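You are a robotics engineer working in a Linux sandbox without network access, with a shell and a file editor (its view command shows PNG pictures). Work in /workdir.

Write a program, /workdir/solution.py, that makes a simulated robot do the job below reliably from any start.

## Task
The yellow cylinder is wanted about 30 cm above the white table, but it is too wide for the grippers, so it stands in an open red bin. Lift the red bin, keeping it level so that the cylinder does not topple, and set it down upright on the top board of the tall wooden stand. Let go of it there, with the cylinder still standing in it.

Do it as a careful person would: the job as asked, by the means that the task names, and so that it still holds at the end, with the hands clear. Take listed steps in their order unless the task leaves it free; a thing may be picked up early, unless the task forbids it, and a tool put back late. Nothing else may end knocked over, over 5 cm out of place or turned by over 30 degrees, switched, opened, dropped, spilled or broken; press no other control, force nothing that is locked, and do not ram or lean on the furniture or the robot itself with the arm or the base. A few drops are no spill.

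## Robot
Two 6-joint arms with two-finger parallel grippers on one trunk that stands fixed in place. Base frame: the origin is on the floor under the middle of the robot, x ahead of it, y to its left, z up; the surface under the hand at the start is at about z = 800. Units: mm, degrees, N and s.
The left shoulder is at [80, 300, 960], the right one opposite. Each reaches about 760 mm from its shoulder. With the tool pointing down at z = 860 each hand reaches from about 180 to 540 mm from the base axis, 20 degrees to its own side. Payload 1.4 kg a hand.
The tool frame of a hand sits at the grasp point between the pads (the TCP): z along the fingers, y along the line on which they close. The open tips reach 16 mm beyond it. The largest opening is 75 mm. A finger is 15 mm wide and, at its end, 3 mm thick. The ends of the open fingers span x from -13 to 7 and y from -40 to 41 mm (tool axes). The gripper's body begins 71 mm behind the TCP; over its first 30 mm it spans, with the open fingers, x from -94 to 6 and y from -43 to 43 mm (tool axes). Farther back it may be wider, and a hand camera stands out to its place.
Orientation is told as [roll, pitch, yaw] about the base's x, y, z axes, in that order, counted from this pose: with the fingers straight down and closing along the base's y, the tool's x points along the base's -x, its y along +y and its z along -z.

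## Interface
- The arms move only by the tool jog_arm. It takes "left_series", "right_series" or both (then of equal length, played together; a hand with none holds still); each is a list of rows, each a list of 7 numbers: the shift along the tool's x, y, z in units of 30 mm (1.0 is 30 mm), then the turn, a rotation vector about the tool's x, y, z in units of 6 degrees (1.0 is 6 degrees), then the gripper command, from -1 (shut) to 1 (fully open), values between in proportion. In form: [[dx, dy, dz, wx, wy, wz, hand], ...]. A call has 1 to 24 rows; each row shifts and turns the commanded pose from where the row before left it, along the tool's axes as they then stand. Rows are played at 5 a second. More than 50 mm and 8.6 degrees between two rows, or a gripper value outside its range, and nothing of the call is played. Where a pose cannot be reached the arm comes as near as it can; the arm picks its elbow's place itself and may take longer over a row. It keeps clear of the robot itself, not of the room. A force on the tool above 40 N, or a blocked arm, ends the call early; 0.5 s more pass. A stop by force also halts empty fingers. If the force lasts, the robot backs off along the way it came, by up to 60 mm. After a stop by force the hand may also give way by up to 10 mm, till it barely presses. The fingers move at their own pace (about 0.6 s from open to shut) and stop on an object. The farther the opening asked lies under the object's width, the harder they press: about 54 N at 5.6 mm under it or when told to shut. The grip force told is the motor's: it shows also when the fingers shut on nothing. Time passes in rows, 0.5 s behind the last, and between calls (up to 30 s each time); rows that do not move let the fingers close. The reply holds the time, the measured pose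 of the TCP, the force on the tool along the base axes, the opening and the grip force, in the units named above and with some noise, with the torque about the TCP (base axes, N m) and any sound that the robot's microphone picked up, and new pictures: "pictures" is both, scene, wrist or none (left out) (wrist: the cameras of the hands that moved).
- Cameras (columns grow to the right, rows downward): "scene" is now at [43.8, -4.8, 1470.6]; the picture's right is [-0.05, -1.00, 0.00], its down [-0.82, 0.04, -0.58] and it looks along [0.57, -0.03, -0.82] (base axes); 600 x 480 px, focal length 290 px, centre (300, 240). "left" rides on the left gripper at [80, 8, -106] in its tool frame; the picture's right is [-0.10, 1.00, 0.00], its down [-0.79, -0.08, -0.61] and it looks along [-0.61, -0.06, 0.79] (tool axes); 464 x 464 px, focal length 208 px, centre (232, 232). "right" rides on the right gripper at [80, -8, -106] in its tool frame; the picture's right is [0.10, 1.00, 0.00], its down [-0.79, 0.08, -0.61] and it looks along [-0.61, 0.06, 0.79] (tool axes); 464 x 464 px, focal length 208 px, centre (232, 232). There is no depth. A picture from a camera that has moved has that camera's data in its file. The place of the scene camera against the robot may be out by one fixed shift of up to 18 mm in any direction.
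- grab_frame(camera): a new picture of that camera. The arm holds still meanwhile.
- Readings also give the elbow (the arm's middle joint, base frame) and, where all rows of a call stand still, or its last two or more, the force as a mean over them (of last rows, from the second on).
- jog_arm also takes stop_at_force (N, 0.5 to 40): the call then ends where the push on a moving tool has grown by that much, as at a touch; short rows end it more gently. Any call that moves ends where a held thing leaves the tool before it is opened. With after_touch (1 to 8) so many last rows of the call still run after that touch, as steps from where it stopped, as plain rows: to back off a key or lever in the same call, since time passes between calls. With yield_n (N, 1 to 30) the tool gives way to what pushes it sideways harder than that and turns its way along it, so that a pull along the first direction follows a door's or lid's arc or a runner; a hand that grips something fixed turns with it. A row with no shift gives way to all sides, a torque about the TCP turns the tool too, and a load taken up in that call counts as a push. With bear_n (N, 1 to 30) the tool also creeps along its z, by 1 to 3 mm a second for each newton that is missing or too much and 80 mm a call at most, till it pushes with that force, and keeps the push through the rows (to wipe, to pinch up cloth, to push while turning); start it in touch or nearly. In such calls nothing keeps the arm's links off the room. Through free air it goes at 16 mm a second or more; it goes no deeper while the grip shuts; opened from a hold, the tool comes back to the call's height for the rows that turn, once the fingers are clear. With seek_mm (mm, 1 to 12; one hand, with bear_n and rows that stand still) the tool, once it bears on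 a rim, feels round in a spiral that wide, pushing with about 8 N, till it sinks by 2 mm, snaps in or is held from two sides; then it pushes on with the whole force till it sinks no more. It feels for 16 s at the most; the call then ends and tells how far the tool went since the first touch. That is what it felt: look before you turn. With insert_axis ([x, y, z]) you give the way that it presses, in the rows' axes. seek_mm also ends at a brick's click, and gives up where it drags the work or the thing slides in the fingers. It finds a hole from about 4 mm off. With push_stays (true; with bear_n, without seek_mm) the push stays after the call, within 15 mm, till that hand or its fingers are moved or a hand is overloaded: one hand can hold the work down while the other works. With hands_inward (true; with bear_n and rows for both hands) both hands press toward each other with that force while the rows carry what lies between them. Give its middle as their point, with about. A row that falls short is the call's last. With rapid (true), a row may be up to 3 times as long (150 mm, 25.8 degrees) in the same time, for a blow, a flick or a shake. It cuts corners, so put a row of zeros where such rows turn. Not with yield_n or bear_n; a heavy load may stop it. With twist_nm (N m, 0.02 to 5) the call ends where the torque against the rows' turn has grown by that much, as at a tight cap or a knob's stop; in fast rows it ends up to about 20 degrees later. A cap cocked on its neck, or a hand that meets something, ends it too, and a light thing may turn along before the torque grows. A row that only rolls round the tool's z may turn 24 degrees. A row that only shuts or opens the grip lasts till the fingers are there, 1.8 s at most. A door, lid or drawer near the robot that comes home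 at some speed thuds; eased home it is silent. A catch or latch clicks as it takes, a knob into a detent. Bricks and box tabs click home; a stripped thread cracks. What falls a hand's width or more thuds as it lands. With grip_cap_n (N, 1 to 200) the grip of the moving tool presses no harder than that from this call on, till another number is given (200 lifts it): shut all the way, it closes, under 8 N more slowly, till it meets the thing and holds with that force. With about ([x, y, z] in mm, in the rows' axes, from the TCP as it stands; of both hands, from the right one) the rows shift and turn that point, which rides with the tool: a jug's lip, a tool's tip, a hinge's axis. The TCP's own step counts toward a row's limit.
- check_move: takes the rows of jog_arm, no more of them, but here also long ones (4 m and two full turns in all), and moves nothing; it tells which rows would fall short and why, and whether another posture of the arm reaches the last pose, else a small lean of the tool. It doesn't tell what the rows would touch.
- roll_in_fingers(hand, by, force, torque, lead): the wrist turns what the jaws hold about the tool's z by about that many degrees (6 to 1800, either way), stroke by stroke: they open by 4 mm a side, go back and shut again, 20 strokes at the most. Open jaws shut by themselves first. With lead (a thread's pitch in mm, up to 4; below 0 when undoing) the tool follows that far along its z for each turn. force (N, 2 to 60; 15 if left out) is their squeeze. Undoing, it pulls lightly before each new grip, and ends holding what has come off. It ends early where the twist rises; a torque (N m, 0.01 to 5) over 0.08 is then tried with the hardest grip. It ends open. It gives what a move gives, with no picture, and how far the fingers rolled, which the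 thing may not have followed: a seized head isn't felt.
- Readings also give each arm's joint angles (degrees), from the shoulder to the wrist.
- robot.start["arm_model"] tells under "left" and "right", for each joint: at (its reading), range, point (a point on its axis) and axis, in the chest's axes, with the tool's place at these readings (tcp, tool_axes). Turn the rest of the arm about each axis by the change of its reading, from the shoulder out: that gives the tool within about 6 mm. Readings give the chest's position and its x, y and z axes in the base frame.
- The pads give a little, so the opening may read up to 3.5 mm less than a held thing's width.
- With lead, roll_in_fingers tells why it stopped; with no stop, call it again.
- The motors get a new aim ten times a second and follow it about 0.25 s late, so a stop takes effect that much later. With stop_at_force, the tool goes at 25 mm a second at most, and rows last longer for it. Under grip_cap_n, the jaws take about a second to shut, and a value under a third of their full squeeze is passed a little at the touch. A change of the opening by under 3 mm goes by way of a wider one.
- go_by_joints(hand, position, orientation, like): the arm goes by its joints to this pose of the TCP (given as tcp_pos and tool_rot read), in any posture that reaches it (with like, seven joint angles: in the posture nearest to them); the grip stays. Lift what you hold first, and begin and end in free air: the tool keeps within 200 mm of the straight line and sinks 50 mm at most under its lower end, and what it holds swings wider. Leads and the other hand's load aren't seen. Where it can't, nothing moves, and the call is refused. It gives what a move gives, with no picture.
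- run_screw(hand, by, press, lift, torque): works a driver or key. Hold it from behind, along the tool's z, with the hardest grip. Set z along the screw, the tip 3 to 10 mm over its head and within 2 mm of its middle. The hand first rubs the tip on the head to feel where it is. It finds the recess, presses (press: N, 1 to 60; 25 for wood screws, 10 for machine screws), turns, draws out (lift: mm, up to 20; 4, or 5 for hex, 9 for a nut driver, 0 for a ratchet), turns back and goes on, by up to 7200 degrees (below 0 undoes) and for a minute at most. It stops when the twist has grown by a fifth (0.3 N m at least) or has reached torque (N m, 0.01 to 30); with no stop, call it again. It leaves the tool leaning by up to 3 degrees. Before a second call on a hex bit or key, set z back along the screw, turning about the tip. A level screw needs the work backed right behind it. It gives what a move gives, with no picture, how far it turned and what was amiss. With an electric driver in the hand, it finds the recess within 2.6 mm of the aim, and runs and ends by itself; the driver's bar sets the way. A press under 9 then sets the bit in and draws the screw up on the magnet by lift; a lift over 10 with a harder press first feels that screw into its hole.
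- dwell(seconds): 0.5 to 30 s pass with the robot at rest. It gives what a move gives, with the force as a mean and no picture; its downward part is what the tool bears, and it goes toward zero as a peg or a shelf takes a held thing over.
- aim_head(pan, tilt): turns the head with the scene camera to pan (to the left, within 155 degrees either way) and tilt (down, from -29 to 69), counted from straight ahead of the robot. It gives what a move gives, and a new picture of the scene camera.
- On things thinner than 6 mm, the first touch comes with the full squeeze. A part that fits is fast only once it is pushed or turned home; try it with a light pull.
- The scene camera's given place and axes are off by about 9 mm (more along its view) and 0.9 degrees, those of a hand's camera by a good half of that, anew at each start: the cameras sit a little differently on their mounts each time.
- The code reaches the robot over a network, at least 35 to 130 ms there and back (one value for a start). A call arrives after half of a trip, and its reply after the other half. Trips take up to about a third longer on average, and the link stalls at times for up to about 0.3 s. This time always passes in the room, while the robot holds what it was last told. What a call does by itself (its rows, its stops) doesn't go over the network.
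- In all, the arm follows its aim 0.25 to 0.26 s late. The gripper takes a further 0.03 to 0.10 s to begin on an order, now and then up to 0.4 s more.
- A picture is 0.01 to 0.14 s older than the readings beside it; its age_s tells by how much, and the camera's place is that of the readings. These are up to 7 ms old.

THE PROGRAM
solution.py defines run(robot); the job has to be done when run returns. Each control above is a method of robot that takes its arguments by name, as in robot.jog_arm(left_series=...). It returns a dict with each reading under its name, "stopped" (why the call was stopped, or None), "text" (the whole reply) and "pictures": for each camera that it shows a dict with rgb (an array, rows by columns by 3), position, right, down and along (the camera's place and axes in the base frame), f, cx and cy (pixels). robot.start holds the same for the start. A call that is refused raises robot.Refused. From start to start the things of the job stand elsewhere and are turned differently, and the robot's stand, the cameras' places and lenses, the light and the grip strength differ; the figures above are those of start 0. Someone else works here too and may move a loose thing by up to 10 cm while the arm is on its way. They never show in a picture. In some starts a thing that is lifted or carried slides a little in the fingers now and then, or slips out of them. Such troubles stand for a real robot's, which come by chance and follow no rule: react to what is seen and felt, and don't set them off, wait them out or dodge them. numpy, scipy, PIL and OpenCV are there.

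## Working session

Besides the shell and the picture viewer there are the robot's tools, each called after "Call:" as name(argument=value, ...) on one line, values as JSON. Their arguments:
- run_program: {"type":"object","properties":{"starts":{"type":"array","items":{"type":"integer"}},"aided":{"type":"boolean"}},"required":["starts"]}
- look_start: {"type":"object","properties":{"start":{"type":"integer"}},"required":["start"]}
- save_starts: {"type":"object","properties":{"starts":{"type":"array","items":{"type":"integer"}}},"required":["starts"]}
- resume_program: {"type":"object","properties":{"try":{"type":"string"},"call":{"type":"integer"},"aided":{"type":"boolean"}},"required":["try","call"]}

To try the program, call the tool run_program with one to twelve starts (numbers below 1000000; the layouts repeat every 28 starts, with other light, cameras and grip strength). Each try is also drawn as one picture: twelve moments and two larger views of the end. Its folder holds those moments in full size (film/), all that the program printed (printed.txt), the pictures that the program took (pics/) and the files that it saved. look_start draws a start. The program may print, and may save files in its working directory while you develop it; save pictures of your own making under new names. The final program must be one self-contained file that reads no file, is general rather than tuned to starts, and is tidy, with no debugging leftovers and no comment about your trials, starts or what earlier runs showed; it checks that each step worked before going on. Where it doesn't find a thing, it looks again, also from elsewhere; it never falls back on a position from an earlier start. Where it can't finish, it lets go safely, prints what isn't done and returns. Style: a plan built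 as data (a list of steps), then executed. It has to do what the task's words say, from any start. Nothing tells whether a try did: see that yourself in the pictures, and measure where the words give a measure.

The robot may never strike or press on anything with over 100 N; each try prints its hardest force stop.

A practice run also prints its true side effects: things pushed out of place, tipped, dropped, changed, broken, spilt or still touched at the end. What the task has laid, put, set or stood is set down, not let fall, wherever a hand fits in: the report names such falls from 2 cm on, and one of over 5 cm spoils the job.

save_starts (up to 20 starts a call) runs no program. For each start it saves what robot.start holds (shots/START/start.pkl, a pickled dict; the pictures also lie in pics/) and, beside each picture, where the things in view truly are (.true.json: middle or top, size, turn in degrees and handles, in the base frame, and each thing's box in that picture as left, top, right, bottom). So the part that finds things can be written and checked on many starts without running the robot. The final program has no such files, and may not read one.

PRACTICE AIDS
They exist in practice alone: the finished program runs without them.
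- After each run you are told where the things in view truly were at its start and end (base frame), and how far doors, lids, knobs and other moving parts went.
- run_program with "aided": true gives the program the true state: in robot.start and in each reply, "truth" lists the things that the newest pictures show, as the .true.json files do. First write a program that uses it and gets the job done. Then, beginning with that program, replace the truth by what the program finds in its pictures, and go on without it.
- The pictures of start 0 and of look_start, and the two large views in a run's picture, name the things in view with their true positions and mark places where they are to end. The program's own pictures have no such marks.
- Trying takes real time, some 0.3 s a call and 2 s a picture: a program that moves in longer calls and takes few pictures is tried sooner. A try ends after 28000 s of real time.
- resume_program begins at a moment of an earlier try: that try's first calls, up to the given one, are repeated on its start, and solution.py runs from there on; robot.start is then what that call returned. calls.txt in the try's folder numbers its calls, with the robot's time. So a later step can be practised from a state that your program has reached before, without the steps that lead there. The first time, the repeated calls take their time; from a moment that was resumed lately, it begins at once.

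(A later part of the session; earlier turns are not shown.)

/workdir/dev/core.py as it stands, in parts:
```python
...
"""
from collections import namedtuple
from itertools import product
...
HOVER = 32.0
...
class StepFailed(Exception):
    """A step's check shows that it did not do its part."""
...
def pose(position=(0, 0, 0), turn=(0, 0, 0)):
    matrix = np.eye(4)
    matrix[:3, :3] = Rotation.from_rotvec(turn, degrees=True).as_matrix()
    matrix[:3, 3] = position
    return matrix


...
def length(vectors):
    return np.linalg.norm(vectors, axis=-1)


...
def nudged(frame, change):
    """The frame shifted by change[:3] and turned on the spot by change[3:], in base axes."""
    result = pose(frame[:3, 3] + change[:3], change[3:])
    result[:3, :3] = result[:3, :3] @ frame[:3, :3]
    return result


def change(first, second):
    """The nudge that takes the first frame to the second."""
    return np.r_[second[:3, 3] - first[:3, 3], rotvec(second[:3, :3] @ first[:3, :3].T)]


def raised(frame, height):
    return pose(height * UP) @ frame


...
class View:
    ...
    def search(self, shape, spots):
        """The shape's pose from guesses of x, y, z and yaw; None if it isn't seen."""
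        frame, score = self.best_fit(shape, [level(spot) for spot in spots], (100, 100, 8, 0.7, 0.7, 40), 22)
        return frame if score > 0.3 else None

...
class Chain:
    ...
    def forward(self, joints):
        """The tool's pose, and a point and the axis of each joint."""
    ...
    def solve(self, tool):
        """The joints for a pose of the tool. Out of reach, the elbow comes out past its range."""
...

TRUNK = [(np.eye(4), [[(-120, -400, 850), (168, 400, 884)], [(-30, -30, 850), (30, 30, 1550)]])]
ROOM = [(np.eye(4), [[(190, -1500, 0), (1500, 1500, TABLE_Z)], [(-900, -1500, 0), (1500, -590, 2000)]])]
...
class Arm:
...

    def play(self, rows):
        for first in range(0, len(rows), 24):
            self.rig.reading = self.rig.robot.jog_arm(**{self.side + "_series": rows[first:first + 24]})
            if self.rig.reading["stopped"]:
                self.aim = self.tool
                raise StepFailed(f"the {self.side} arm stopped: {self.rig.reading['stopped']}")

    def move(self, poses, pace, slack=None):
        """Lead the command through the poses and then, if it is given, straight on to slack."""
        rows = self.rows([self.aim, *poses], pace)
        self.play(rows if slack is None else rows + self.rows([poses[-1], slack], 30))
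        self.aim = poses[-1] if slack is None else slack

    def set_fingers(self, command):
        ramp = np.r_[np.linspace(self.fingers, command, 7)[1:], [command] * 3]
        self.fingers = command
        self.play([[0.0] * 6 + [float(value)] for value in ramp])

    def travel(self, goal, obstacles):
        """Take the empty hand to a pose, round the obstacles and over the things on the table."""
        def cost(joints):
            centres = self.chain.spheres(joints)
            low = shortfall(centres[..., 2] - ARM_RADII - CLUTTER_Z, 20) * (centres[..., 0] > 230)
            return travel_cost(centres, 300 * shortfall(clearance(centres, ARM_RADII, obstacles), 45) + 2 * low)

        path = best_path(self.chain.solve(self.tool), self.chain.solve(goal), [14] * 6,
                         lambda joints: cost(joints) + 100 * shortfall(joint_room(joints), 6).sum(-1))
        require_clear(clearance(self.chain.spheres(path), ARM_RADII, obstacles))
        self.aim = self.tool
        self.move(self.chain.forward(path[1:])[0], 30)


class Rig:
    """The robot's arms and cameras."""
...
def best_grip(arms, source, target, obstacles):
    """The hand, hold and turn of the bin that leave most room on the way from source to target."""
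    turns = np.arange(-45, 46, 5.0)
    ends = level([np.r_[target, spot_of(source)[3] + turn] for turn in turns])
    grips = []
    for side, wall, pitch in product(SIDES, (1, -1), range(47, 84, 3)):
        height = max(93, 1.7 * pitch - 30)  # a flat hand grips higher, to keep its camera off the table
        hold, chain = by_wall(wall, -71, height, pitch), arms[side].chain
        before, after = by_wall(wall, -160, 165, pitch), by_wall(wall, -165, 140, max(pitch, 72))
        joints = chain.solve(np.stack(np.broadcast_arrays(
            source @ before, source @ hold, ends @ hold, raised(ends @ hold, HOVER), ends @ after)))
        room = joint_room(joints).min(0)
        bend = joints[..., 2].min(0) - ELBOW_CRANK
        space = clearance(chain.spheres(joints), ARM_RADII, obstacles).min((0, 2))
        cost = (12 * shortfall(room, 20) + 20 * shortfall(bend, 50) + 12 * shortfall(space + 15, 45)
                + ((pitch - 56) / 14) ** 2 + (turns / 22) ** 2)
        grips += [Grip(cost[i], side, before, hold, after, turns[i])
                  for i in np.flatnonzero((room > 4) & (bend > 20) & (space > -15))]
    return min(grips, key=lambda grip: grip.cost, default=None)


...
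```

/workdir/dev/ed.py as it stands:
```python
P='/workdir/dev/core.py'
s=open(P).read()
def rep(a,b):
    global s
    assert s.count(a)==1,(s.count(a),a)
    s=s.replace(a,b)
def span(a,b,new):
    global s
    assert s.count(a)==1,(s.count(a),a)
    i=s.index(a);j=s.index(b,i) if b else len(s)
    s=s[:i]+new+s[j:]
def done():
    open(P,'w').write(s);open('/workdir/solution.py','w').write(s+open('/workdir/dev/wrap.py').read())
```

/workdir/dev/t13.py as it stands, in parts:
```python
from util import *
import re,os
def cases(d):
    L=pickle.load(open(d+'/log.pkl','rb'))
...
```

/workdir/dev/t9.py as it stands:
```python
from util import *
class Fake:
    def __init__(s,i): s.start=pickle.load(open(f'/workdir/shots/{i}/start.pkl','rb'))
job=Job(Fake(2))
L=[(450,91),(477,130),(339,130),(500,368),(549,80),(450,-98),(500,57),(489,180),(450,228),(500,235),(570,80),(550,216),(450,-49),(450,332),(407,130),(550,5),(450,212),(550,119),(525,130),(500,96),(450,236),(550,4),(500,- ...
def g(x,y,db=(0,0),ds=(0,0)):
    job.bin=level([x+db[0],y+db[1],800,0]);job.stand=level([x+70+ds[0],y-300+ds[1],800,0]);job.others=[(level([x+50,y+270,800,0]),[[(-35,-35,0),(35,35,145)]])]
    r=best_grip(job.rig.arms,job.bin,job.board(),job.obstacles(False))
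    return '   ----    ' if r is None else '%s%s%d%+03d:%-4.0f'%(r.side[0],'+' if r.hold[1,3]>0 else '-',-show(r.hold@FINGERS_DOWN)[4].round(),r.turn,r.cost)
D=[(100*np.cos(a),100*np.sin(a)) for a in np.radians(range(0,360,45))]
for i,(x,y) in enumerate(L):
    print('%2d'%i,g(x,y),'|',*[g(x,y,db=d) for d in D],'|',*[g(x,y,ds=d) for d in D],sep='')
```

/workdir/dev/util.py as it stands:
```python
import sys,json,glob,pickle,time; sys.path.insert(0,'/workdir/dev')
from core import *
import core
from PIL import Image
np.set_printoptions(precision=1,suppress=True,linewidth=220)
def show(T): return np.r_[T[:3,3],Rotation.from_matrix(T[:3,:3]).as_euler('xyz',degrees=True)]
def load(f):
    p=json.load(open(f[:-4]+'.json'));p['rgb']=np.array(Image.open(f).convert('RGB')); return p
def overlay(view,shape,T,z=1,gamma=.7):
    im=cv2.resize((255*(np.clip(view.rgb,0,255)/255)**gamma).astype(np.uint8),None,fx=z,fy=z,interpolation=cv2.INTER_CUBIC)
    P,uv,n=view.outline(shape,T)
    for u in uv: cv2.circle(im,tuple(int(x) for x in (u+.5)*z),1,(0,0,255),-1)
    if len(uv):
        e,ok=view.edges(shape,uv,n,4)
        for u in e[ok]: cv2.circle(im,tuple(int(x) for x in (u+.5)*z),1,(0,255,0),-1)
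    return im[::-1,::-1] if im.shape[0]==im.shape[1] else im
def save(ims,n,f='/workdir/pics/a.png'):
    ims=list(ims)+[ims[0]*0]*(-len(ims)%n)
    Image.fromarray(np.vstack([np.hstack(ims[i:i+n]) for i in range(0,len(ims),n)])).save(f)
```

```bash
cd /workdir/dev; python - <<'E'
from ed import *
rep('''from collections import''','''import re
from collections import''')
span('''    def play(self''','''    def set_fingers''','''    def play(self, rows):
        """Play the rows as far as the arm reaches, keeping track of the commanded pose."""
        for first in range(0, len(rows), 24):
            batch = rows[first:first + 24]
            reply = self.rig.reading = self.rig.robot.jog_arm(**{self.side + "_series": batch})
            if reply["stopped"]:
                self.aim = self.tool
                raise StepFailed(f"the {self.side} arm {reply['stopped']}")
            fell_short = re.search(r"out of reach[^:]*: row (?:\\d+, )*(\\d+)", reply["text"])
            for row in np.array(batch[:int(fell_short[1]) - 1] if fell_short else batch):
                self.aim = self.aim @ pose(30 * row[:3], 6 * row[3:6])
            if fell_short:
                return

    def move(self, poses, pace, slack=None):
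        """Lead the command through the poses and then, if it is given, straight on to slack."""
        rows = self.rows([self.aim, *poses], pace)
        self.play(rows if slack is None else rows + self.rows([poses[-1], slack], 30))

''')
rep('''        self.move(self.chain.forward(path[1:])[0], 30)
''','''        self.move(self.chain.forward(path[1:])[0], 30)
        if length(change(self.tool, goal)[:3]) > 40:
            raise StepFailed(f"the {self.side} hand does not get there")
''')
rep('''[(-120, -400, 850), (168, 400, 884)]''','''[(-120, -400, 820), (168, 400, 858)]''')
rep('''        joints = chain.solve(np.stack(np.broadcast_arrays(
            source @ before, source @ hold, ends @ hold, raised(ends @ hold, HOVER), ends @ after)))
''','''        way_in = [source @ nudged(before, share * change(before, hold)) for share in (0, 0.6, 0.8, 1)]
        tools = np.broadcast_arrays(*way_in, ends @ hold, raised(ends @ hold, HOVER), ends @ after)
        joints = chain.solve(np.stack(tools))
''')
done()
E
python t9.py | cut -c1-215
```

```text
 0r-59+00:0   |r-59+00:0   r-59+00:0   r-59+00:0   r-53-05:3   r-53-05:7   r-53-05:3   r-59+00:0   r-59+00:0   |r-68-05:1   r-68+00:1   r-62+00:0   r-56+00:0   r-56+00:0   r-56+00:0   r-59+00:0   r-65-05:0   
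 1r-62+00:0   |r-62+00:0   r-62+00:0   r-62+00:0   r-59+00:1   r-56+00:4   r-59+00:1   r-62+00:0   r-62+00:0   |r-71+00:2   r-71+00:1   r-65+05:1   r-59+00:0   r-56+00:0   r-56+00:0   r-62+00:0   r-68-05:1   
 2r-50+10:8   |r-56+05:0   r-56+05:0   r-47+10:12     ----       ----       ----    r-53+05:8   r-56+05:0   |r-53+00:9   r-53+10:9   r-50+20:9   l+53-30:8   l+59-35:15     ----    r-50-05:8   r-50-05:8   
 3l+68+00:1   |l+68+00:1   l+68+00:1   l+68+00:1   l+68+00:1   l+65-05:3   l+62-05:5   l+65-05:1   l+68+00:1   |l+77-05:5   l+71+00:2   l+65+00:0   l+59+00:0   l+59-05:0   l+65-05:1   l+74-10:2   l+77-10:6   
 4r-68-05:1   |r-68-05:1   r-68-05:1   r-68-05:1   r-68-05:1   r-68-05:1   r-68-05:1   r-68-05:1   r-68-05:1   |r-83-05:5   r-80+00:4   r-71+00:1   r-62+00:0   r-59+00:0   r-62+00:0   r+68+05:1   r-77-10:3   
 5r+59+00:0   |r+59+00:0   r+59+00:0   r+59+00:0   r+53+00:3   r-53-20:4   r+53+00:3   r+59+00:0   r+59+00:0   |r+68+05:1   r+65+05:0   r-59+00:0   r+56+00:0   r+56+00:0   r+56+00:0   r+62+00:0   r+68+00:1   
 6r-62-05:0   |r-62-05:0   r-62-05:0   r-62-05:0   r-62-05:0   r-59-05:3   r-62-05:0   r-62-05:0   r-62-05:0   |r-74-05:2   r-71+00:1   r-65+00:0   r-59+00:0   r-56+00:0   r+59+00:0   r+62+05:0   r+71+05:1   
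 7r-65+00:0   |r-65+00:0   r-71+00:2   r-74+00:2   r-62+00:2   r-59+05:6   r-62+00:1   r-65+00:0   r-65+00:0   |r-74+00:2   r-74+05:2   r-68+05:1   r-62+05:0   r-56+00:0   r-56+00:0   r-62+00:0   r-71+00:1   
 8r-62+05:0   |r-65+00:0   l+71-15:2   l+68-15:5      ----    r-59+05:13  r-56+10:5   r-62+05:0   r-62+05:0   |r-71+05:2   r-71+10:2   r-68+10:1   r-62+05:0   r-59+05:0   r-56+00:0   r-59+00:0   r-65+00:1   
 9r-68+05:1   |r-74+00:2   l+74-15:3   l+74-15:4   r-80+00:12  r-65+05:5   r-65+05:2   r-68+05:1   r-68+05:1   |r-80+05:5   r-80+10:5   r-74+10:2   r-65+10:1   r-59+00:0   r-59+00:0   r-65+00:0   r-71+00:2   
10r-71-05:1   |r-71-05:1   r-71-05:1   r-71-05:1   r-71-05:1   r-71-05:1   r-71-05:1   r-71-05:1   r-71-05:1   |r-83-10:8   r-83-05:5   r-74+00:2   r-65+00:0   r-59+00:0   r-62-05:0   r+71+05:1   r-80-10:4   
11r-71+05:2   |r-77+00:3   l+83-15:7   l+83-15:10  r-74+00:3   r-71+05:2   r-71+05:2   r-71+05:2   r-71+05:2   |r-83+00:10  r-83+05:10  r-80+10:4   r-68+05:1   r-62+00:0   r-62+00:0   r-68+00:1   r-80+00:4   
12r+59+00:0   |r+59+00:0   r+59+00:0   r+59+00:0   r+53+05:2   r-53-15:3   r+53+05:2   r+59+00:0   r+59+00:0   |r+68+05:1   r-65-05:0   r-59+00:0   r+56+00:0   r+56+00:0   r+56+00:0   r+59+00:0   r+65+00:1   
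13l+62-10:1   |l+65-05:1   l+65-05:1   l+65-05:1   l+65-05:1   l+59-10:10  l-59-40:12  r-68+10:1   l+65-05:1   |l+71-05:7   l+65-05:2   l+59+00:0   l+56+00:0   l+59-05:0   l+62-15:1   l+68-15:4   l+71-15:8   
14r-53+05:0   |r-56+00:0   r-56+00:0   r-53+05:0   r-50+05:11     ----    r-53+05:11  r-53+05:0   r-56+00:0   |r-62+00:3   r-62+05:2   r-56+05:1   r-56+05:1   r-56+10:1   r-56+00:0   r-53-05:0   r-59-05:1   
15r-68-05:1   |r-68-05:1   r-68-05:1   r-68-05:1   r-68-05:1   r-68-05:1   r-68-05:1   r-68-05:1   r-68-05:1   |r-83-10:5   r-77-05:3   r-68+00:1   r-62+00:0   r-59+00:0   r+62+00:0   r+68+05:1   r+77+05:3   
16r-62+00:0   |r-62+00:0   r-74+00:3   l+68-20:7      ----    r-56+05:11  r-56+05:5   r-62+00:0   r-62+00:0   |r-71+00:2   r-71+05:2   r-68+05:1   r-62+05:0   r-56+05:0   r-56+00:0   r-59+00:0   r-65+00:1   
17r-68+00:1   |r-68+00:1   r-68+00:1   r-68+00:1   r-68+00:1   r-68+00:1   r-68+00:1   r-68+00:1   r-68+00:1   |r-83-05:5   r-83+00:4   r-71+05:2   r-65+00:0   r-59+00:0   r-62+00:0   r-68-05:1   r-77-10:3   
18r-65+00:1   |r-65+00:1   r-65+00:1   r-65+00:1   r-65+00:1   r-65+00:1   r-65+00:1   r-65+00:1   r-65+00:1   |r-80-05:4   r-77+00:3   r-71+00:1   r-62+00:0   r-56+00:0   r-59+00:0   r-65-05:1   r-74-05:2   
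19r-62+00:0   |r-62+00:0   r-62+00:0   r-62+00:0   r-62+00:0   r-59-05:3   r-62+00:0   r-62+00:0   r-62+00:0   |r-74-05:2   r-71+00:2   r-65+00:1   r-59+00:0   r-56+00:0   r-56+00:0   r+62+05:0   r-71-05:1   
20r-62+05:0   |r-65+00:1   l+71-10:2   l+68-15:4      ----    r-59+05:14  r-59+05:6   r-62+05:0   r-62+05:0   |r-71+05:2   r-74+10:2   r-68+10:1   r-62+10:0   r-59+05:0   r-59+00:0   r-59+00:0   r-68+00:1   
21r-68-05:1   |r-68-05:1   r-68-05:1   r-68-05:1   r-68-05:1   r-68-05:1   r-68-05:1   r-68-05:1   r-68-05:1   |r-83-10:5   r-77-05:3   r-68+00:1   r-62+00:0   r-59+00:0   r+62+00:0   r+68+05:1   r+77+05:3   
22r+62+05:0   |r+62+05:0   r+62+05:0   r+62+05:0   r+62+05:0   r+59+10:3   r+62+05:0   r+62+05:0   r+62+05:0   |r+74+05:2   r-71-05:1   r-62-05:0   r-56+00:0   r+56+00:0   r+56+00:0   r+65+00:0   r+71+00:1   
23l+68-05:1   |l+68-05:1   l+68-05:1   l+68-05:1   l+68-05:1   l+65-10:7   r-71+15:5   l+65-10:2   l+68-05:1   |l+77-05:8   l+71+00:2   l+65+00:0   l+59+00:0   l+62+00:0   l+68-05:1   l+74-10:4   l+77-10:9   
24r-68-05:1   |r-68-05:1   r-68-05:1   r-68-05:1   r-68-05:1   r-68-05:1   r-68-05:1   r-68-05:1   r-68-05:1   |r-83-10:5   r-77-05:3   r-68+00:1   r-62+00:0   r-59+00:0   r+62+00:0   r+68+05:1   r+77+10:3   
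25r-68-05:1   |r-68-05:1   r-68-05:1   r-68-05:1   r-68-05:1   r-68-05:1   r-68-05:1   r-68-05:1   r-68-05:1   |r-83-10:5   r-77-05:3   r-68-05:1   r-62+00:0   r-59+00:0   r+62+00:0   r+68+05:1   r+77+05:3   
26r-53+10:1   |r-56+00:0   r-65+00:1   l-65-45:26     ----       ----       ----    r-53+10:1   r-56+00:0   |r-59+05:6   r-59+10:6   r-56+10:3   r-53+20:2   r-53+20:3   r-53+05:2   r-53+00:1   r-53+00:3   
```

Call:
run_program(starts=[0,9,11,12,14,22,23,26], aided=true)

```text
start 0: the program ran to its end; ended at 101 s after 59 calls; force stops 0; side effects: none; picture: runs/017_start0/film.png
truly, at the start (base frame, mm): parts bin middle [450.0, 91.0, 862.0], turned -90.0 degrees; top of the tall wooden stand top [520.0, -209.0, 1100.0], turned -90.0 degrees; green octagonal prism middle [500.0, 361.0, 870.0], turned -90.0 degrees; tall wooden stand middle [520.0, -209.0, 950.0], turned -90.0 degrees; yellow cylinder middle [450.0, 91.0, 900.0], turned -90.0 degrees
truly, at the end (base frame, mm): parts bin middle [520.0, -205.0, 1162.0], turned -89.0 degrees; top of the tall wooden stand top [520.0, -209.0, 1100.0], turned -90.0 degrees; upper clamp knob middle [339.0, -645.0, 1109.0], turned to 0.0 degrees (shut 0.0, open 180.0); tall wooden stand middle [520.0, -209.0, 950.0], turned -90.0 degrees; yellow cylinder middle [521.0, -204.0, 1200.0], turned -90.0 degrees; green octagonal prism middle [500.0, 361.0, 870.0], turned -90.0 degrees
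truly, parts that move: upper clamp knob turns from 0 (shut) to 180 (open) degrees: 0 at the start, 0 to 0 on the way, 0 at the end
GRIP right [-73. -62.] 0.0 0.2
Done: the bin stands on the top board with the cylinder upright in it.
tilts [0, 2, 1, 0, 2, 1, 1, 6, 4, 2, 0, 1] pitch [62, 62, 62, 62, 65, 65, 65, 65, 65, 65, 65, 65] gz [92, 92, 92, 92, 94, 94, 94, 94, 94, 94, 94, 94] grip 54.2

start 9: the program ran to its end; ended at 89 s after 57 calls; force stops 0; side effects: none; picture: runs/017_start9/film.png
truly, at the start (base frame, mm): parts bin middle [500.0, 235.0, 862.0], turned -90.0 degrees; top of the tall wooden stand top [570.0, -65.0, 1100.0], turned -90.0 degrees; yellow cylinder middle [500.0, 235.0, 900.0], turned -90.0 degrees; tall wooden stand middle [570.0, -65.0, 950.0], turned -90.0 degrees; green octagonal prism middle [550.0, 505.0, 870.0], turned -90.0 degrees
truly, at the end (base frame, mm): parts bin middle [579.0, -64.0, 1162.0], turned -88.0 degrees; top of the tall wooden stand top [570.0, -65.0, 1100.0], turned -90.0 degrees; upper clamp knob middle [389.0, -695.0, 1109.0], turned to 0.0 degrees (shut 0.0, open 180.0); green octagonal prism middle [550.0, 505.0, 870.0], turned -90.0 degrees
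truly, parts that move: upper clamp knob turns from 0 (shut) to 180 (open) degrees: 0 at the start, 0 to 0 on the way, 0 at the end
GRIP right [-73. -71.] 0.0 1.2
Done: the bin stands on the top board with the cylinder upright in it.
tilts [1, 4, 2, 0, 1, 1, 2, 0, 0, 1, 1] pitch [71, 76, 76, 76, 75, 76, 77, 77, 78, 78, 78] gz [93, 111, 112, 112, 111, 112, 113, 114, 114, 113, 113] grip 51.1

start 11: the program ran to its end; ended at 445 s after 275 calls; force stops 0; side effects: yellow cylinder tipped; yellow cylinder was pushed out of place; parts bin red was dropped, not set down; parts bin was let fall 6 cm into its place; picture: runs/017_start11/film.png
truly, at the start (base frame, mm): parts bin middle [550.0, 216.0, 862.0], turned -90.0 degrees; top of the tall wooden stand top [620.0, -84.0, 1100.0], turned -90.0 degrees; yellow cylinder middle [550.0, 216.0, 900.0], turned -90.0 degrees; green octagonal prism middle [600.0, 486.0, 870.0], turned -90.0 degrees; tall wooden stand middle [620.0, -84.0, 950.0], turned -90.0 degrees
truly, at the end (base frame, mm): parts bin middle [533.0, 257.0, 862.0], turned -77.0 degrees; top of the tall wooden stand top [620.0, -84.0, 1100.0], turned -90.0 degrees; upper clamp knob middle [439.0, -645.0, 1109.0], turned to 0.0 degrees (shut 0.0, open 180.0)
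truly, parts that move: upper clamp knob turns from 0 (shut) to 180 (open) degrees: 0 at the start, 0 to 0 on the way, 0 at the end
GRIP right [-73. -74.] 5.0 2.2
Could not lift the bin and level it: the right arm stopped in row 15 (right hand): the held thing left the tool; the commanded pose is now the measured one.
GRIP right [-73. -74.] 0.0 2.1
Could not carry the bin over the board: the right arm stopped in row 11 (right hand): the held thing left the tool; the commanded pose is now the measured one.
GRIP right [-73. -74.] -5.0 2.2
Could not carry the bin over the board: the right arm stopped in row 13 (right hand): the arm was blocked; the commanded pose is now the measured one.
GRIP right [-73. -74.] -5.0 2.2
Could not carry the bin over the board: the right arm stopped in row 14 (right hand): the arm was blocked; the commanded pose is now the measured one.
GRIP right [-73. -74.] -5.0 2.2
Could not lift the bin and level it: the right arm stopped in row 10 (right hand): the arm was blocked; the commanded pose is now the measured one.
GRIP right [-73. -74.] -5.0 2.2
Could not carry the bin over the board: the right arm stopped in row 13 (right hand): the arm was blocked; the commanded pose is now the measured one.
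Could not carry the bin back: the right arm stopped in row 14 (right hand): the arm was blocked; the commanded pose is now the measured one.
Not done: the bin is not known to stand on the top board with the cylinder upright in it.
tilts [1, 1, 4, 0, 5, 5, 0, 2, 1, 0, 0, 1, 3, 2, 0, 7, 2, 1, 1, 1, 1, 1, 1, 1, 3, 3, 4, 2, 0, 1, 1, 3, 1, 3, 5, 1, 0, 2] pitch [75, 74, 74, 74, 79, 75, 75, 75, 75, 75, 75, 74, 72, 74, 73, 99, 99, 98, 98, 98, 97, 97, 97, 74, 74, 73, 73, 73, 73, 73, 74, 74, 74, 74, 74, 74, 74, 74] gz [100, 95, 95, 96, 93, 91, 90, 90, 90, 90, 90, 97, 95, 95, 95, 119, 118, 118, 118, 118, 117, 117, 117, 93, 94, 93, 94, 93, 93, 93, 88, 89, 88, 88, 89, 88, 89, 88] grip 53.2

start 12: the program ran to its end; ended at 88 s after 54 calls; force stops 0; side effects: none; picture: runs/017_start12/film.png
truly, at the start (base frame, mm): parts bin middle [450.0, -49.0, 862.0], turned -90.0 degrees; top of the tall wooden stand top [520.0, -349.0, 1100.0], turned -90.0 degrees; green octagonal prism middle [500.0, 221.0, 870.0], turned -90.0 degrees; tall wooden stand middle [520.0, -349.0, 950.0], turned -90.0 degrees; yellow cylinder middle [450.0, -49.0, 900.0], turned -90.0 degrees
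truly, at the end (base frame, mm): parts bin middle [513.0, -345.0, 1162.0], turned -85.0 degrees; tall wooden stand middle [520.0, -349.0, 950.0], turned -90.0 degrees; yellow cylinder middle [513.0, -344.0, 1200.0], turned -85.0 degrees; upper clamp knob middle [339.0, -695.0, 1109.0], turned to 0.0 degrees (shut 0.0, open 180.0); green octagonal prism middle [500.0, 221.0, 870.0], turned -90.0 degrees
truly, parts that move: upper clamp knob turns from 0 (shut) to 180 (open) degrees: 0 at the start, 0 to 0 on the way, 0 at the end
GRIP right [ 73. -62.] 5.0 0.3
Done: the bin stands on the top board with the cylinder upright in it.
tilts [1, 2, 2, 1, 1, 1, 2, 1, 2, 0, 0] pitch [62, 62, 62, 62, 62, 62, 62, 62, 62, 62, 62] gz [90, 90, 90, 90, 90, 90, 90, 90, 90, 90, 90] grip 57.0

start 14: the program ran to its end; ended at 94 s after 51 calls; force stops 0; side effects: none; picture: runs/017_start14/film.png
truly, at the start (base frame, mm): parts bin middle [407.0, 130.0, 862.0], turned -90.0 degrees; top of the tall wooden stand top [477.0, -170.0, 1100.0], turned -90.0 degrees; green octagonal prism middle [457.0, 400.0, 870.0], turned -90.0 degrees; tall wooden stand middle [477.0, -170.0, 950.0], turned -90.0 degrees; yellow cylinder middle [407.0, 130.0, 900.0], turned -90.0 degrees
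truly, at the end (base frame, mm): parts bin middle [469.0, -175.0, 1162.0], turned -89.0 degrees; green octagonal prism middle [457.0, 400.0, 870.0], turned -90.0 degrees; tall wooden stand middle [477.0, -170.0, 950.0], turned -90.0 degrees; upper clamp knob middle [389.0, -695.0, 1109.0], turned to 0.0 degrees (shut 0.0, open 180.0); yellow cylinder middle [470.0, -174.0, 1200.0], turned -89.0 degrees
truly, parts that move: upper clamp knob turns from 0 (shut) to 180 (open) degrees: 0 at the start, 0 to 0 on the way, 0 at the end
GRIP right [-73. -56.] 0.0 0.2
Done: the bin stands on the top board with the cylinder upright in it.
tilts [1, 3, 1, 1, 5, 1, 1, 1, 1] pitch [56, 56, 56, 56, 59, 60, 59, 59, 60] gz [88, 88, 88, 88, 91, 91, 91, 91, 91] grip 51.7

start 22: the program ran to its end; ended at 88 s after 58 calls; force stops 0; side effects: none; picture: runs/017_start22/film.png
truly, at the start (base frame, mm): parts bin middle [500.0, -38.0, 862.0], turned -90.0 degrees; top of the tall wooden stand top [570.0, -338.0, 1100.0], turned -90.0 degrees; green octagonal prism middle [550.0, 232.0, 870.0], turned -90.0 degrees; tall wooden stand middle [570.0, -338.0, 950.0], turned -90.0 degrees; yellow cylinder middle [500.0, -38.0, 900.0], turned -90.0 degrees
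truly, at the end (base frame, mm): parts bin middle [555.0, -333.0, 1162.0], turned -89.0 degrees; tall wooden stand middle [570.0, -338.0, 950.0], turned -90.0 degrees; yellow cylinder middle [555.0, -333.0, 1200.0], turned -89.0 degrees; upper clamp knob middle [389.0, -745.0, 1109.0], turned to 0.0 degrees (shut 0.0, open 180.0)
truly, parts that move: upper clamp knob turns from 0 (shut) to 180 (open) degrees: 0 at the start, 0 to 0 on the way, 0 at the end
GRIP right [ 73. -65.] 0.0 0.4
Done: the bin stands on the top board with the cylinder upright in it.
tilts [2, 0, 0, 3, 1, 3, 3, 1, 4, 0, 1] pitch [66, 65, 66, 69, 69, 71, 73, 73, 76, 75, 75] gz [96, 94, 96, 97, 97, 98, 100, 100, 101, 101, 100] grip 57.1

start 23: the program ran to its end; ended at 91 s after 51 calls; force stops 0; side effects: none; picture: runs/017_start23/film.png
truly, at the start (base frame, mm): parts bin middle [500.0, 345.0, 862.0], turned -90.0 degrees; top of the tall wooden stand top [570.0, 45.0, 1100.0], turned -90.0 degrees; green octagonal prism middle [550.0, 615.0, 870.0], turned -90.0 degrees; yellow cylinder middle [500.0, 345.0, 900.0], turned -90.0 degrees; tall wooden stand middle [570.0, 45.0, 950.0], turned -90.0 degrees
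truly, at the end (base frame, mm): parts bin middle [573.0, 38.0, 1162.0], turned -96.0 degrees; top of the tall wooden stand top [570.0, 45.0, 1100.0], turned -90.0 degrees; upper clamp knob middle [389.0, -645.0, 1109.0], turned to 0.0 degrees (shut 0.0, open 180.0)
truly, parts that move: upper clamp knob turns from 0 (shut) to 180 (open) degrees: 0 at the start, 0 to 0 on the way, 0 at the end
GRIP left [ 73. -71.] -5.0 1.4
Done: the bin stands on the top board with the cylinder upright in it.
tilts [1, 3, 1, 1, 2, 1, 2, 1, 0] pitch [71, 72, 72, 72, 76, 76, 76, 76, 76] gz [94, 95, 95, 95, 98, 98, 98, 98, 98] grip 55.5

start 26: the program ran to its end; ended at 80 s after 49 calls; force stops 0; side effects: none; picture: runs/017_start26/film.png
truly, at the start (base frame, mm): parts bin middle [379.0, 180.0, 862.0], turned -90.0 degrees; top of the tall wooden stand top [449.0, -120.0, 1100.0], turned -90.0 degrees; green octagonal prism middle [429.0, 450.0, 870.0], turned -90.0 degrees; tall wooden stand middle [449.0, -120.0, 950.0], turned -90.0 degrees; yellow cylinder middle [379.0, 180.0, 900.0], turned -90.0 degrees
truly, at the end (base frame, mm): parts bin middle [449.0, -121.0, 1162.0], turned -85.0 degrees; upper clamp knob middle [339.0, -645.0, 1109.0], turned to 0.0 degrees (shut 0.0, open 180.0); green octagonal prism middle [429.0, 450.0, 870.0], turned -90.0 degrees; tall wooden stand middle [449.0, -120.0, 950.0], turned -90.0 degrees; yellow cylinder middle [449.0, -121.0, 1200.0], turned -85.0 degrees
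truly, parts that move: upper clamp knob turns from 0 (shut) to 180 (open) degrees: 0 at the start, 0 to 0 on the way, 0 at the end
GRIP right [-73. -56.] 5.0 1.4
Done: the bin stands on the top board with the cylinder upright in it.
tilts [0, 2, 1, 2, 1, 1, 2, 1, 1] pitch [56, 56, 56, 59, 59, 59, 61, 61, 61] gz [89, 89, 89, 91, 91, 91, 93, 93, 93] grip 51.8
```

```bash
cd /workdir/runs; grep -vE "fit |EXTRA" 017_start11/log.txt | sed -E "s/TRUE \[\('parts', ([^)]*)\).*/TRUE \1/; s/TEXT.*(right_tcp_pos.*right_grip_force: [0-9.]*).*/TEXT \1/" | awk '/== grip the wall/{p=1} /== let go/{p=0} p' | cut -c1-215 | head -100
```

```text
== grip the wall t 34.1 cpu 9.7
   mv #23 t 36.8 right aim [469.2 152.7 929.4   8.3 -76.6  -1.4] err [ -0.1  -0.1 -10.3  -0.7   0.5  -0.1] F [0.6, -0.9, -0.3] gap 3.4 53.2 q [ 60.  47.  79. -12. -57.  30.]
   hold True [-68.5 -71.3  99.8   0.8 -74.8  -2. ]
   LOAD bin [575.6 230.7 785.8  -0.6   1.1   3.9] misread [ 36.2  -5.  -44.4  -7.6   2.2   3.5] TRUE [547.0, 216.0, 863.0], 3.0, 0, [800.0, 925.0]
== lift the bin and level it t 36.8 cpu 10.5
   TEXT right_tcp_pos: [481.9, 166.9, 1000.8] | right_tool_rot: [72.9, -70.6, -73.5] | right_contact_force: [-0.4, 0.2, 1.0] | right_torque: [-0.05, 0.03, 0.0] | right_finger_gap: 0.2 | right_grip_force: 40.8
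Could not lift the bin and level it: the right arm stopped in row 15 (right hand): the held thing left the tool; the commanded pose is now the measured one.
== grip the wall t 78.3 cpu 18.4
   mv #48 t 81.2 right aim [476.9 168.6 907.4   6.5 -75.    0.6] err [-2.2 -0.4  6.9  0.8 -0.4 -0.3] F [-2.1, -1.3, 0.7] gap 3.3 48.4 q [ 60.  53.  73. -10. -54.  29.]
   hold True [-69.6 -71.8  95.    0.6 -73.9  -2.1]
   LOAD bin [574.7 249.9 787.7  -0.8   0.7   6. ] misread [ 31.1  -3.4 -42.7  -7.6   1.9   3.7] TRUE [549.0, 236.0, 863.0], 5.0, 0, [800.0, 925.0]
== lift the bin and level it t 81.2 cpu 19.1
   mv #51 t 86.3 right aim [486.5 180.  990.6  15.7 -81.6   0.1] err [ -8.1  -9.6 -59.3 -10.3   5.3   1.7] F [2.6, 3.7, -5.8] gap 3.3 48.9 q [ 60.  48.  69. -13. -57.  28.]
   hold True [-69.7 -72.5  94.8   1.5 -73.7  -3.3]
   LOAD bin [584.2 251.4 791.6  -3.5  -0.    6.3] misread [ 37.4  -2.5 -53.2  -7.5   2.    2.3] TRUE [551.0, 237.0, 871.0], 6.0, 3, [804.0, 938.0]
   mv #54 t 90.1 right aim [ 467.2  164.4 1021.4   19.7  -80.3   -3.2] err [ -7.4  -9.5 -58.3 -10.7   5.4   2. ] F [-0.7, -3.1, -5.9] gap 3.3 48.0 q [ 61.  42.  72.  -6. -60.  36.]
   hold True [-69.6 -72.3  95.5   1.5 -73.6  -3.3]
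   LOAD bin [569.7 236.2 827.7  -0.4   0.    2.9] misread [ 38.1  -2.9 -52.1  -7.5   1.9   2.2] TRUE [537.0, 219.0, 907.0], 2.0, 0, [843.0, 971.0]
== carry the bin over the board t 90.1 cpu 20.5
   TEXT right_tcp_pos: [462.7, 140.9, 1121.3] | right_tool_rot: [76.1, -67.7, -71.0] | right_contact_force: [-2.1, -3.8, -0.1] | right_torque: [-0.09, 0.04, 0.06] | right_finger_gap: 0.2 | right_grip_force: 36.6
Could not carry the bin over the board: the right arm stopped in row 11 (right hand): the held thing left the tool; the commanded pose is now the measured one.
== grip the wall t 133.1 cpu 29.5
   mv #82 t 135.6 right aim [426.8 120.2 911.9   6.1 -76.7   7.7] err [-2.8  1.2 -0.7  0.6 -0.1  0.2] F [-1.3, 0.3, -0.8] gap 3.5 52.7 q [ 61.  37. 104. -30. -50.  22.]
   hold True [-79.3 -72.5  93.3   0.8 -78.8  -1.7]
   LOAD bin [502.  201.8 798.9  -1.5   5.   13.8] misread [ 16.5 -13.2 -24.7  -8.    1.6   4.3] TRUE [490.0, 197.0, 863.0], 13.0, 1, [800.0, 926.0]
== lift the bin and level it t 135.6 cpu 30.2
   mv #85 t 141.2 right aim [428.5 129.7 984.1  15.9 -88.4   7.7] err [ -7.1  -9.5 -51.9 -10.5   4.5   1. ] F [1.3, 1.5, -4.7] gap 3.5 52.5 q [ 62.  33. 106. -46. -54.  18.]
   hold True [-74.4 -72.5  90.6   1.5 -75.2  -4.2]
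   LOAD bin [514.7 203.1 817.6  -3.   -4.   13.3] misread [ 25.1 -10.8 -39.9  -7.7   1.9   1.8] TRUE [492.0, 195.0, 884.0], 12.0, 6, [808.0, 960.0]
   mv #88 t 144.5 right aim [427.5 133.9 994.2  18.9 -83.1   4.1] err [ -8.5 -10.7 -50.9 -10.3   4.7   1.5] F [3.0, 4.0, -6.9] gap 3.5 52.9 q [ 62.  31. 100. -30. -56.  29.]
   hold True [-74.  -72.3  90.    1.5 -74.8  -3.9]
   LOAD bin [507.8 204.4 828.6   0.2  -0.1   9.8] misread [ 22.3 -11.8 -38.9  -7.5   2.1   1.8] TRUE [491.0, 195.0, 894.0], 9.0, 1, [830.0, 958.0]
== carry the bin over the board t 144.5 cpu 31.6
   TEXT right_tcp_pos: [420.1, 90.5, 1002.7] | right_tool_rot: [0.7, -72.0, 10.9] | right_contact_force: [-0.6, 1.3, -1.8] | right_torque: [-0.32, 0.2, -0.04] | right_finger_gap: 3.5 | right_grip_force: 53.0
Could not carry the bin over the board: the right arm stopped in row 13 (right hand): the arm was blocked; the commanded pose is now the measured one.
== see how the bin hangs t 152.1 cpu 34.6
   hold True [-72.6 -72.8  89.7   1.5 -74.2  -3.9]
== carry the bin back t 152.1 cpu 35.2
   mv #94 t 159.2 right aim [425.9 125.  930.6   8.1 -75.7   4.2] err [ 6.5  7.7  2.5 -0.7 -0.   0.3] F [-1.4, -3.5, -3.6] gap 3.5 53.0 q [ 62.  36.  99. -21. -53.  28.]
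   hold True [-73.  -73.1  90.    1.5 -74.7  -4.1]
   LOAD bin [521.  213.  809.6  -1.4   2.1  10.1] misread [ 26.4 -11.5 -43.   -7.6   2.2   1.7] TRUE [502.0, 203.0, 880.0], 9.0, 2, [813.0, 948.0]
   mv #97 t 162.3 right aim [411.9 115.5 943.3   9.9 -77.6   4.3] err [ 8.2  9.9 -7.  -1.6  0.2  0.2] F [3.6, 4.7, -5.4] gap 3.5 52.8 q [ 63.  32. 105. -25. -54.  28.]
   hold True [-73.4 -73.2  90.3   1.6 -74.9  -4.3]
   LOAD bin [509.2 206.1 817.9  -0.7   0.5  10. ] misread [ 24.7 -12.7 -40.7  -7.7   2.1   1.5] TRUE [491.0, 197.0, 885.0], 9.0, 1, [822.0, 949.0]
   mv #100 t 165.3 right aim [412.6 114.8 951.5  10.7 -78.1   4.3] err [  7.3   9.3 -10.   -1.9   0.2   0.3] F [2.4, 3.9, -5.1] gap 3.5 53.2 q [ 63.  31. 105. -25. -54.  28.]
   hold True [-74.  -73.2  90.5   1.6 -75.5  -4.3]
   LOAD bin [509.1 206.1 824.1  -0.1   0.4   9.9] misread [ 24.6 -12.2 -40.3  -7.6   2.    1.3] TRUE [491.0, 196.0, 892.0], 9.0, 1, [828.0, 956.0]
== set the bin where it stood t 165.3 cpu 40.1
   mv #103 t 171.1 right aim [403.7 101.  875.9   2.4 -72.9   5.5] err [16.3 26.8 33.7  6.2 -3.4 -0.8] F [-2.0, -3.4, 1.6] gap 3.5 53.1 q [ 63.  37. 108. -26. -53.  26.]
   hold True [-73.1 -72.8  89.9   1.2 -74.6  -3.9]
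   LOAD bin [507.1 209.7 795.3  -0.2   0.4  10.5] misread [ 23.6 -12.  -37.5  -7.6   1.9   1.7] TRUE [490.0, 201.0, 862.0], 10.0, 0, [800.0, 925.0]
   mv #106 t 174.7 right aim [420.  127.8 906.6   8.3 -76.9   5. ] err [ 8.3 13.   5.9  0.  -0.5  0.2] F [-2.9, -5.3, -3.1] gap 3.5 53.4 q [ 62.  39. 102. -29. -53.  27.]
== grip the wall t 208.5 cpu 47.8
   mv #125 t 211.1 right aim [431.  151.2 908.5   6.8 -76.2   8. ] err [ 1.4 -0.3  9.   0.7 -0.3 -0.2] F [-2.8, -2.5, 0.9] gap 3.3 52.9 q [ 62.  42.  95. -25. -50.  24.]
   hold True [-67.3 -71.5  96.7   0.8 -73.9  -2. ]
   LOAD bin [515.7 236.9 790.7  -0.6   0.8  12.9] misread [ 26.2  -6.7 -42.3  -7.7   2.2   3.2] TRUE [496.0, 225.0, 863.0], 12.0, 0, [800.0, 925.0]
== lift the bin and level it t 211.1 cpu 48.3
   mv #128 t 216.1 right aim [440.4 164.4 989.4  15.4 -83.5   7.9] err [ -5.1 -10.7 -53.7 -10.8   4.7   1.3] F [-0.2, -2.9, -5.4] gap 3.2 52.9 q [ 62.  37.  91. -28. -52.  24.]
   hold True [-66.4 -71.6  95.3   1.4 -72.3  -2.5]
   LOAD bin [521.3 235.6 800.1  -3.3  -0.9  13.1] misread [ 26.7  -7.7 -51.5  -7.8   2.7   2.6] TRUE [498.0, 226.0, 873.0], 13.0, 3, [805.0, 940.0]
   mv #131 t 219.4 right aim [ 434.2  156.9 1012.6   19.2  -81.7    5.4] err [ -5.  -10.1 -52.7 -10.9   4.5   1.5] F [2.8, 5.4, -5.9] gap 3.3 53.3 q [ 62.  33.  91. -21. -54.  30.]
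   hold True [-66.3 -72.2  95.3   1.5 -73.7  -2.8]
   LOAD bin [513.5 232.2 822.7  -0.2   1.7  10.4] misread [ 26.3  -6.9 -54.8  -7.9   3.2   2.4] TRUE [493.0, 219.0, 897.0], 10.0, 3, [827.0, 966.0]
== carry the bin over the board t 219.4 cpu 49.5
   mv #134 t 225.9 right aim [ 427.2  130.4 1096.4   19.4  -84.2    7.4] err [ -4.5  -3.5 -51.7 -10.9   4.5   1.1] F [1.5, 4.2, -4.0] gap 3.3 53.1 q [ 62.  22.  90. -14. -52.  26.]
   hold True [-66.  -72.2  95.3   1.4 -73.2  -2.7]
   LOAD bin [506.  218.8 911.1  -0.1  -0.5  11.8] misread [ 23.8  -2.6 -54.9  -8.3   3.3   2.4] TRUE [483.0, 205.0, 984.0], 12.0, 1, [918.0, 1049.0]
   TEXT right_tcp_pos: [416.8, 68.7, 1121.6] | right_tool_rot: [3.1, -71.8, 7.9] | right_contact_force: [-0.4, -0.2, -2.8] | right_torque: [-0.21, 0.07, -0.02] | right_finger_gap: 3.3 | right_grip_force: 52.9
Could not carry the bin over the board: the right arm stopped in row 14 (right hand): the arm was blocked; the commanded pose is now the measured one.
== see how the bin hangs t 230.5 cpu 52.9
   hold True [-81.1 -73.1 112.4   2.2 -92.3  -3.5]
== carry the bin back t 230.5 cpu 53.4
   mv #140 t 238.4 right aim [ 384.7   83.8 1035.5   11.4  -95.3    7.2] err [14.7 16.9 -0.1 -1.5 -1.1 -1.7] F [-0.2, -2.6, -2.9] gap 3.3 52.7 q [ 66.  22. 120. -62. -60.   2.]
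   hold True [-83.2 -72.2 119.1   2.2 -99.2  -1.7]
   LOAD bin [488.8 195.3 868.4  -0.2   7.1   9.6] misread [ 23.8  -2.6 -54.9  -8.3   3.3   2.4] TRUE [480.0, 179.0, 1000.0], 8.0, 18, [904.0, 1096.0]
   mv #143 t 240.7 right aim [ 377.1   79.1 1044.2   13.1 -101.2    9.1] err [17.  17.6  0.8 -1.4 -1.3 -3.1] F [0.5, -4.9, -0.8] gap 3.3 53.0 q [ 67.  24. 123. -79. -59.  -5.]
   hold True [-82.9 -71.8 118.3   2.2 -98.6  -1.9]
   LOAD bin [495.7 194.7 890.8   1.4   0.6  10. ] misread [ 23.8  -2.6 -54.9  -8.3   3.3   2.4] TRUE [478.0, 177.0, 1021.0], 8.0, 24, [915.0, 1126.0]
   mv #146 t 245.5 right aim [ 376.7   81.2 1048.6   13.3 -102.1    9.3] err [17.3 16.7 -2.8 -1.9 -0.8 -2.8] F [-1.2, -4.4, -2.8] gap 3.3 52.8 q [ 67.  24. 122. -80. -59.  -6.]
   hold True [-82.5 -71.8 118.    2.2 -98.   -1.8]
   LOAD bin [496.2 196.  893.    1.4  -0.2  10.3] misread [ 23.8  -2.6 -54.9  -8.3   3.3   2.4] TRUE [477.0, 179.0, 1021.0], 9.0, 24, [915.0, 1127.0]
   mv #149 t 251.8 right aim [ 398.4  121.7  986.9   11.9 -101.9    9.1] err [20.2 27.4 13.5 -0.7 -1.  -2.4] F [-1.4, -4.1, -1.9] gap 3.3 52.9 q [ 67.  41. 112. -85. -58.  -7.]
   hold True [-82.8 -71.8 117.8   2.1 -97.9  -1.8]
   LOAD bin [521.4 247.1 848.    1.1  -0.5  10.6] misread [ 23.8  -2.6 -54.9  -8.3   3.3   2.4] TRUE [500.0, 232.0, 975.0], 9.0, 24, [869.0, 1081.0]
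   mv #152 t 253.4 right aim [ 397.9  120.   985.4   12.1 -102.1    9.1] err [20.9 28.9 14.9 -0.9 -0.9 -2.3] F [0.5, -0.6, -2.6] gap 3.3 52.9 q [ 67.  42. 112. -86. -58.  -7.]
   hold True [-82.3 -71.8 117.6   2.1 -97.5  -1.8]
   LOAD bin [521.9 246.9 848.7   1.1  -0.9  10.5] misread [ 23.8  -2.6 -54.9  -8.3   3.3   2.4] TRUE [500.0, 232.0, 975.0], 9.0, 24, [869.0, 1081.0]
   mv #155 t 255.3 right aim [ 396.5  115.2  981.    12.5 -102.3    9.1] err [22.1 29.8 10.2 -2.  -0.1 -2.2] F [0.4, 1.1, -3.2] gap 3.3 52.7 q [ 67.  42. 113. -88. -58.  -7.]
   hold True [-81.9 -72.  116.9   2.2 -97.   -1.9]
   LOAD bin [521.1 241.9 839.    0.5  -0.7  10.6] misread [ 23.8  -2.6 -54.9  -8.3   3.3   2.4] TRUE [499.0, 228.0, 964.0], 9.0, 23, [859.0, 1068.0]
   mv #158 t 257.9 right aim [ 393.6  107.   969.3   11.9 -101.4    8.6] err [24.6 32.9  7.2 -2.1  0.6 -1.8] F [-1.8, -2.2, -2.0] gap 3.3 52.6 q [ 67.  42. 116. -90. -59.  -7.]
   hold True [-82.1 -72.2 117.    2.2 -97.3  -2. ]
   LOAD bin [517.4 236.  820.6  -0.    1.1  10.6] misread [ 23.8  -2.6 -54.9  -8.3   3.3   2.4] TRUE [498.0, 222.0, 946.0], 9.0, 22, [844.0, 1049.0]
== set the bin where it stood t 257.9 cpu 66.2
   mv #161 t 259.8 right aim [ 392.9  106.6  964.5   12.6 -102.2    8.7] err [25.1 33.4 12.  -2.6  1.2 -1.7] F [0.5, -0.2, -2.8] gap 3.3 52.8 q [ 67.  44. 116. -93. -59.  -7.]
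   hold True [-82.1 -71.8 117.    2.1 -97.1  -2. ]
   LOAD bin [517.5 236.1 821.1   0.2   0.9  10.6] misread [ 23.8  -2.6 -54.9  -8.3   3.3   2.4] TRUE [498.0, 222.0, 947.0], 9.0, 22, [844.0, 1049.0]
   mv #164 t 263.3 right aim [ 418.   140.   973.5   10.1 -100.6    6.6] err [23.2 31.5 16.7 -1.9  0.7 -1. ] F [-2.7, -6.5, -2.8] gap 3.3 53.1 q [ 66.  47. 102. -80. -59.  -8.]
== grip the wall t 300.2 cpu 73.1
   mv #187 t 303.4 right aim [485.7 184.  909.2   5.6 -76.8  10.6] err [-0.2  1.5  6.2  1.3  0.2 -0.1] F [0.3, 0.9, 0.9] gap 3.2 52.8 q [ 58.  53.  76. -20. -45.  19.]
```

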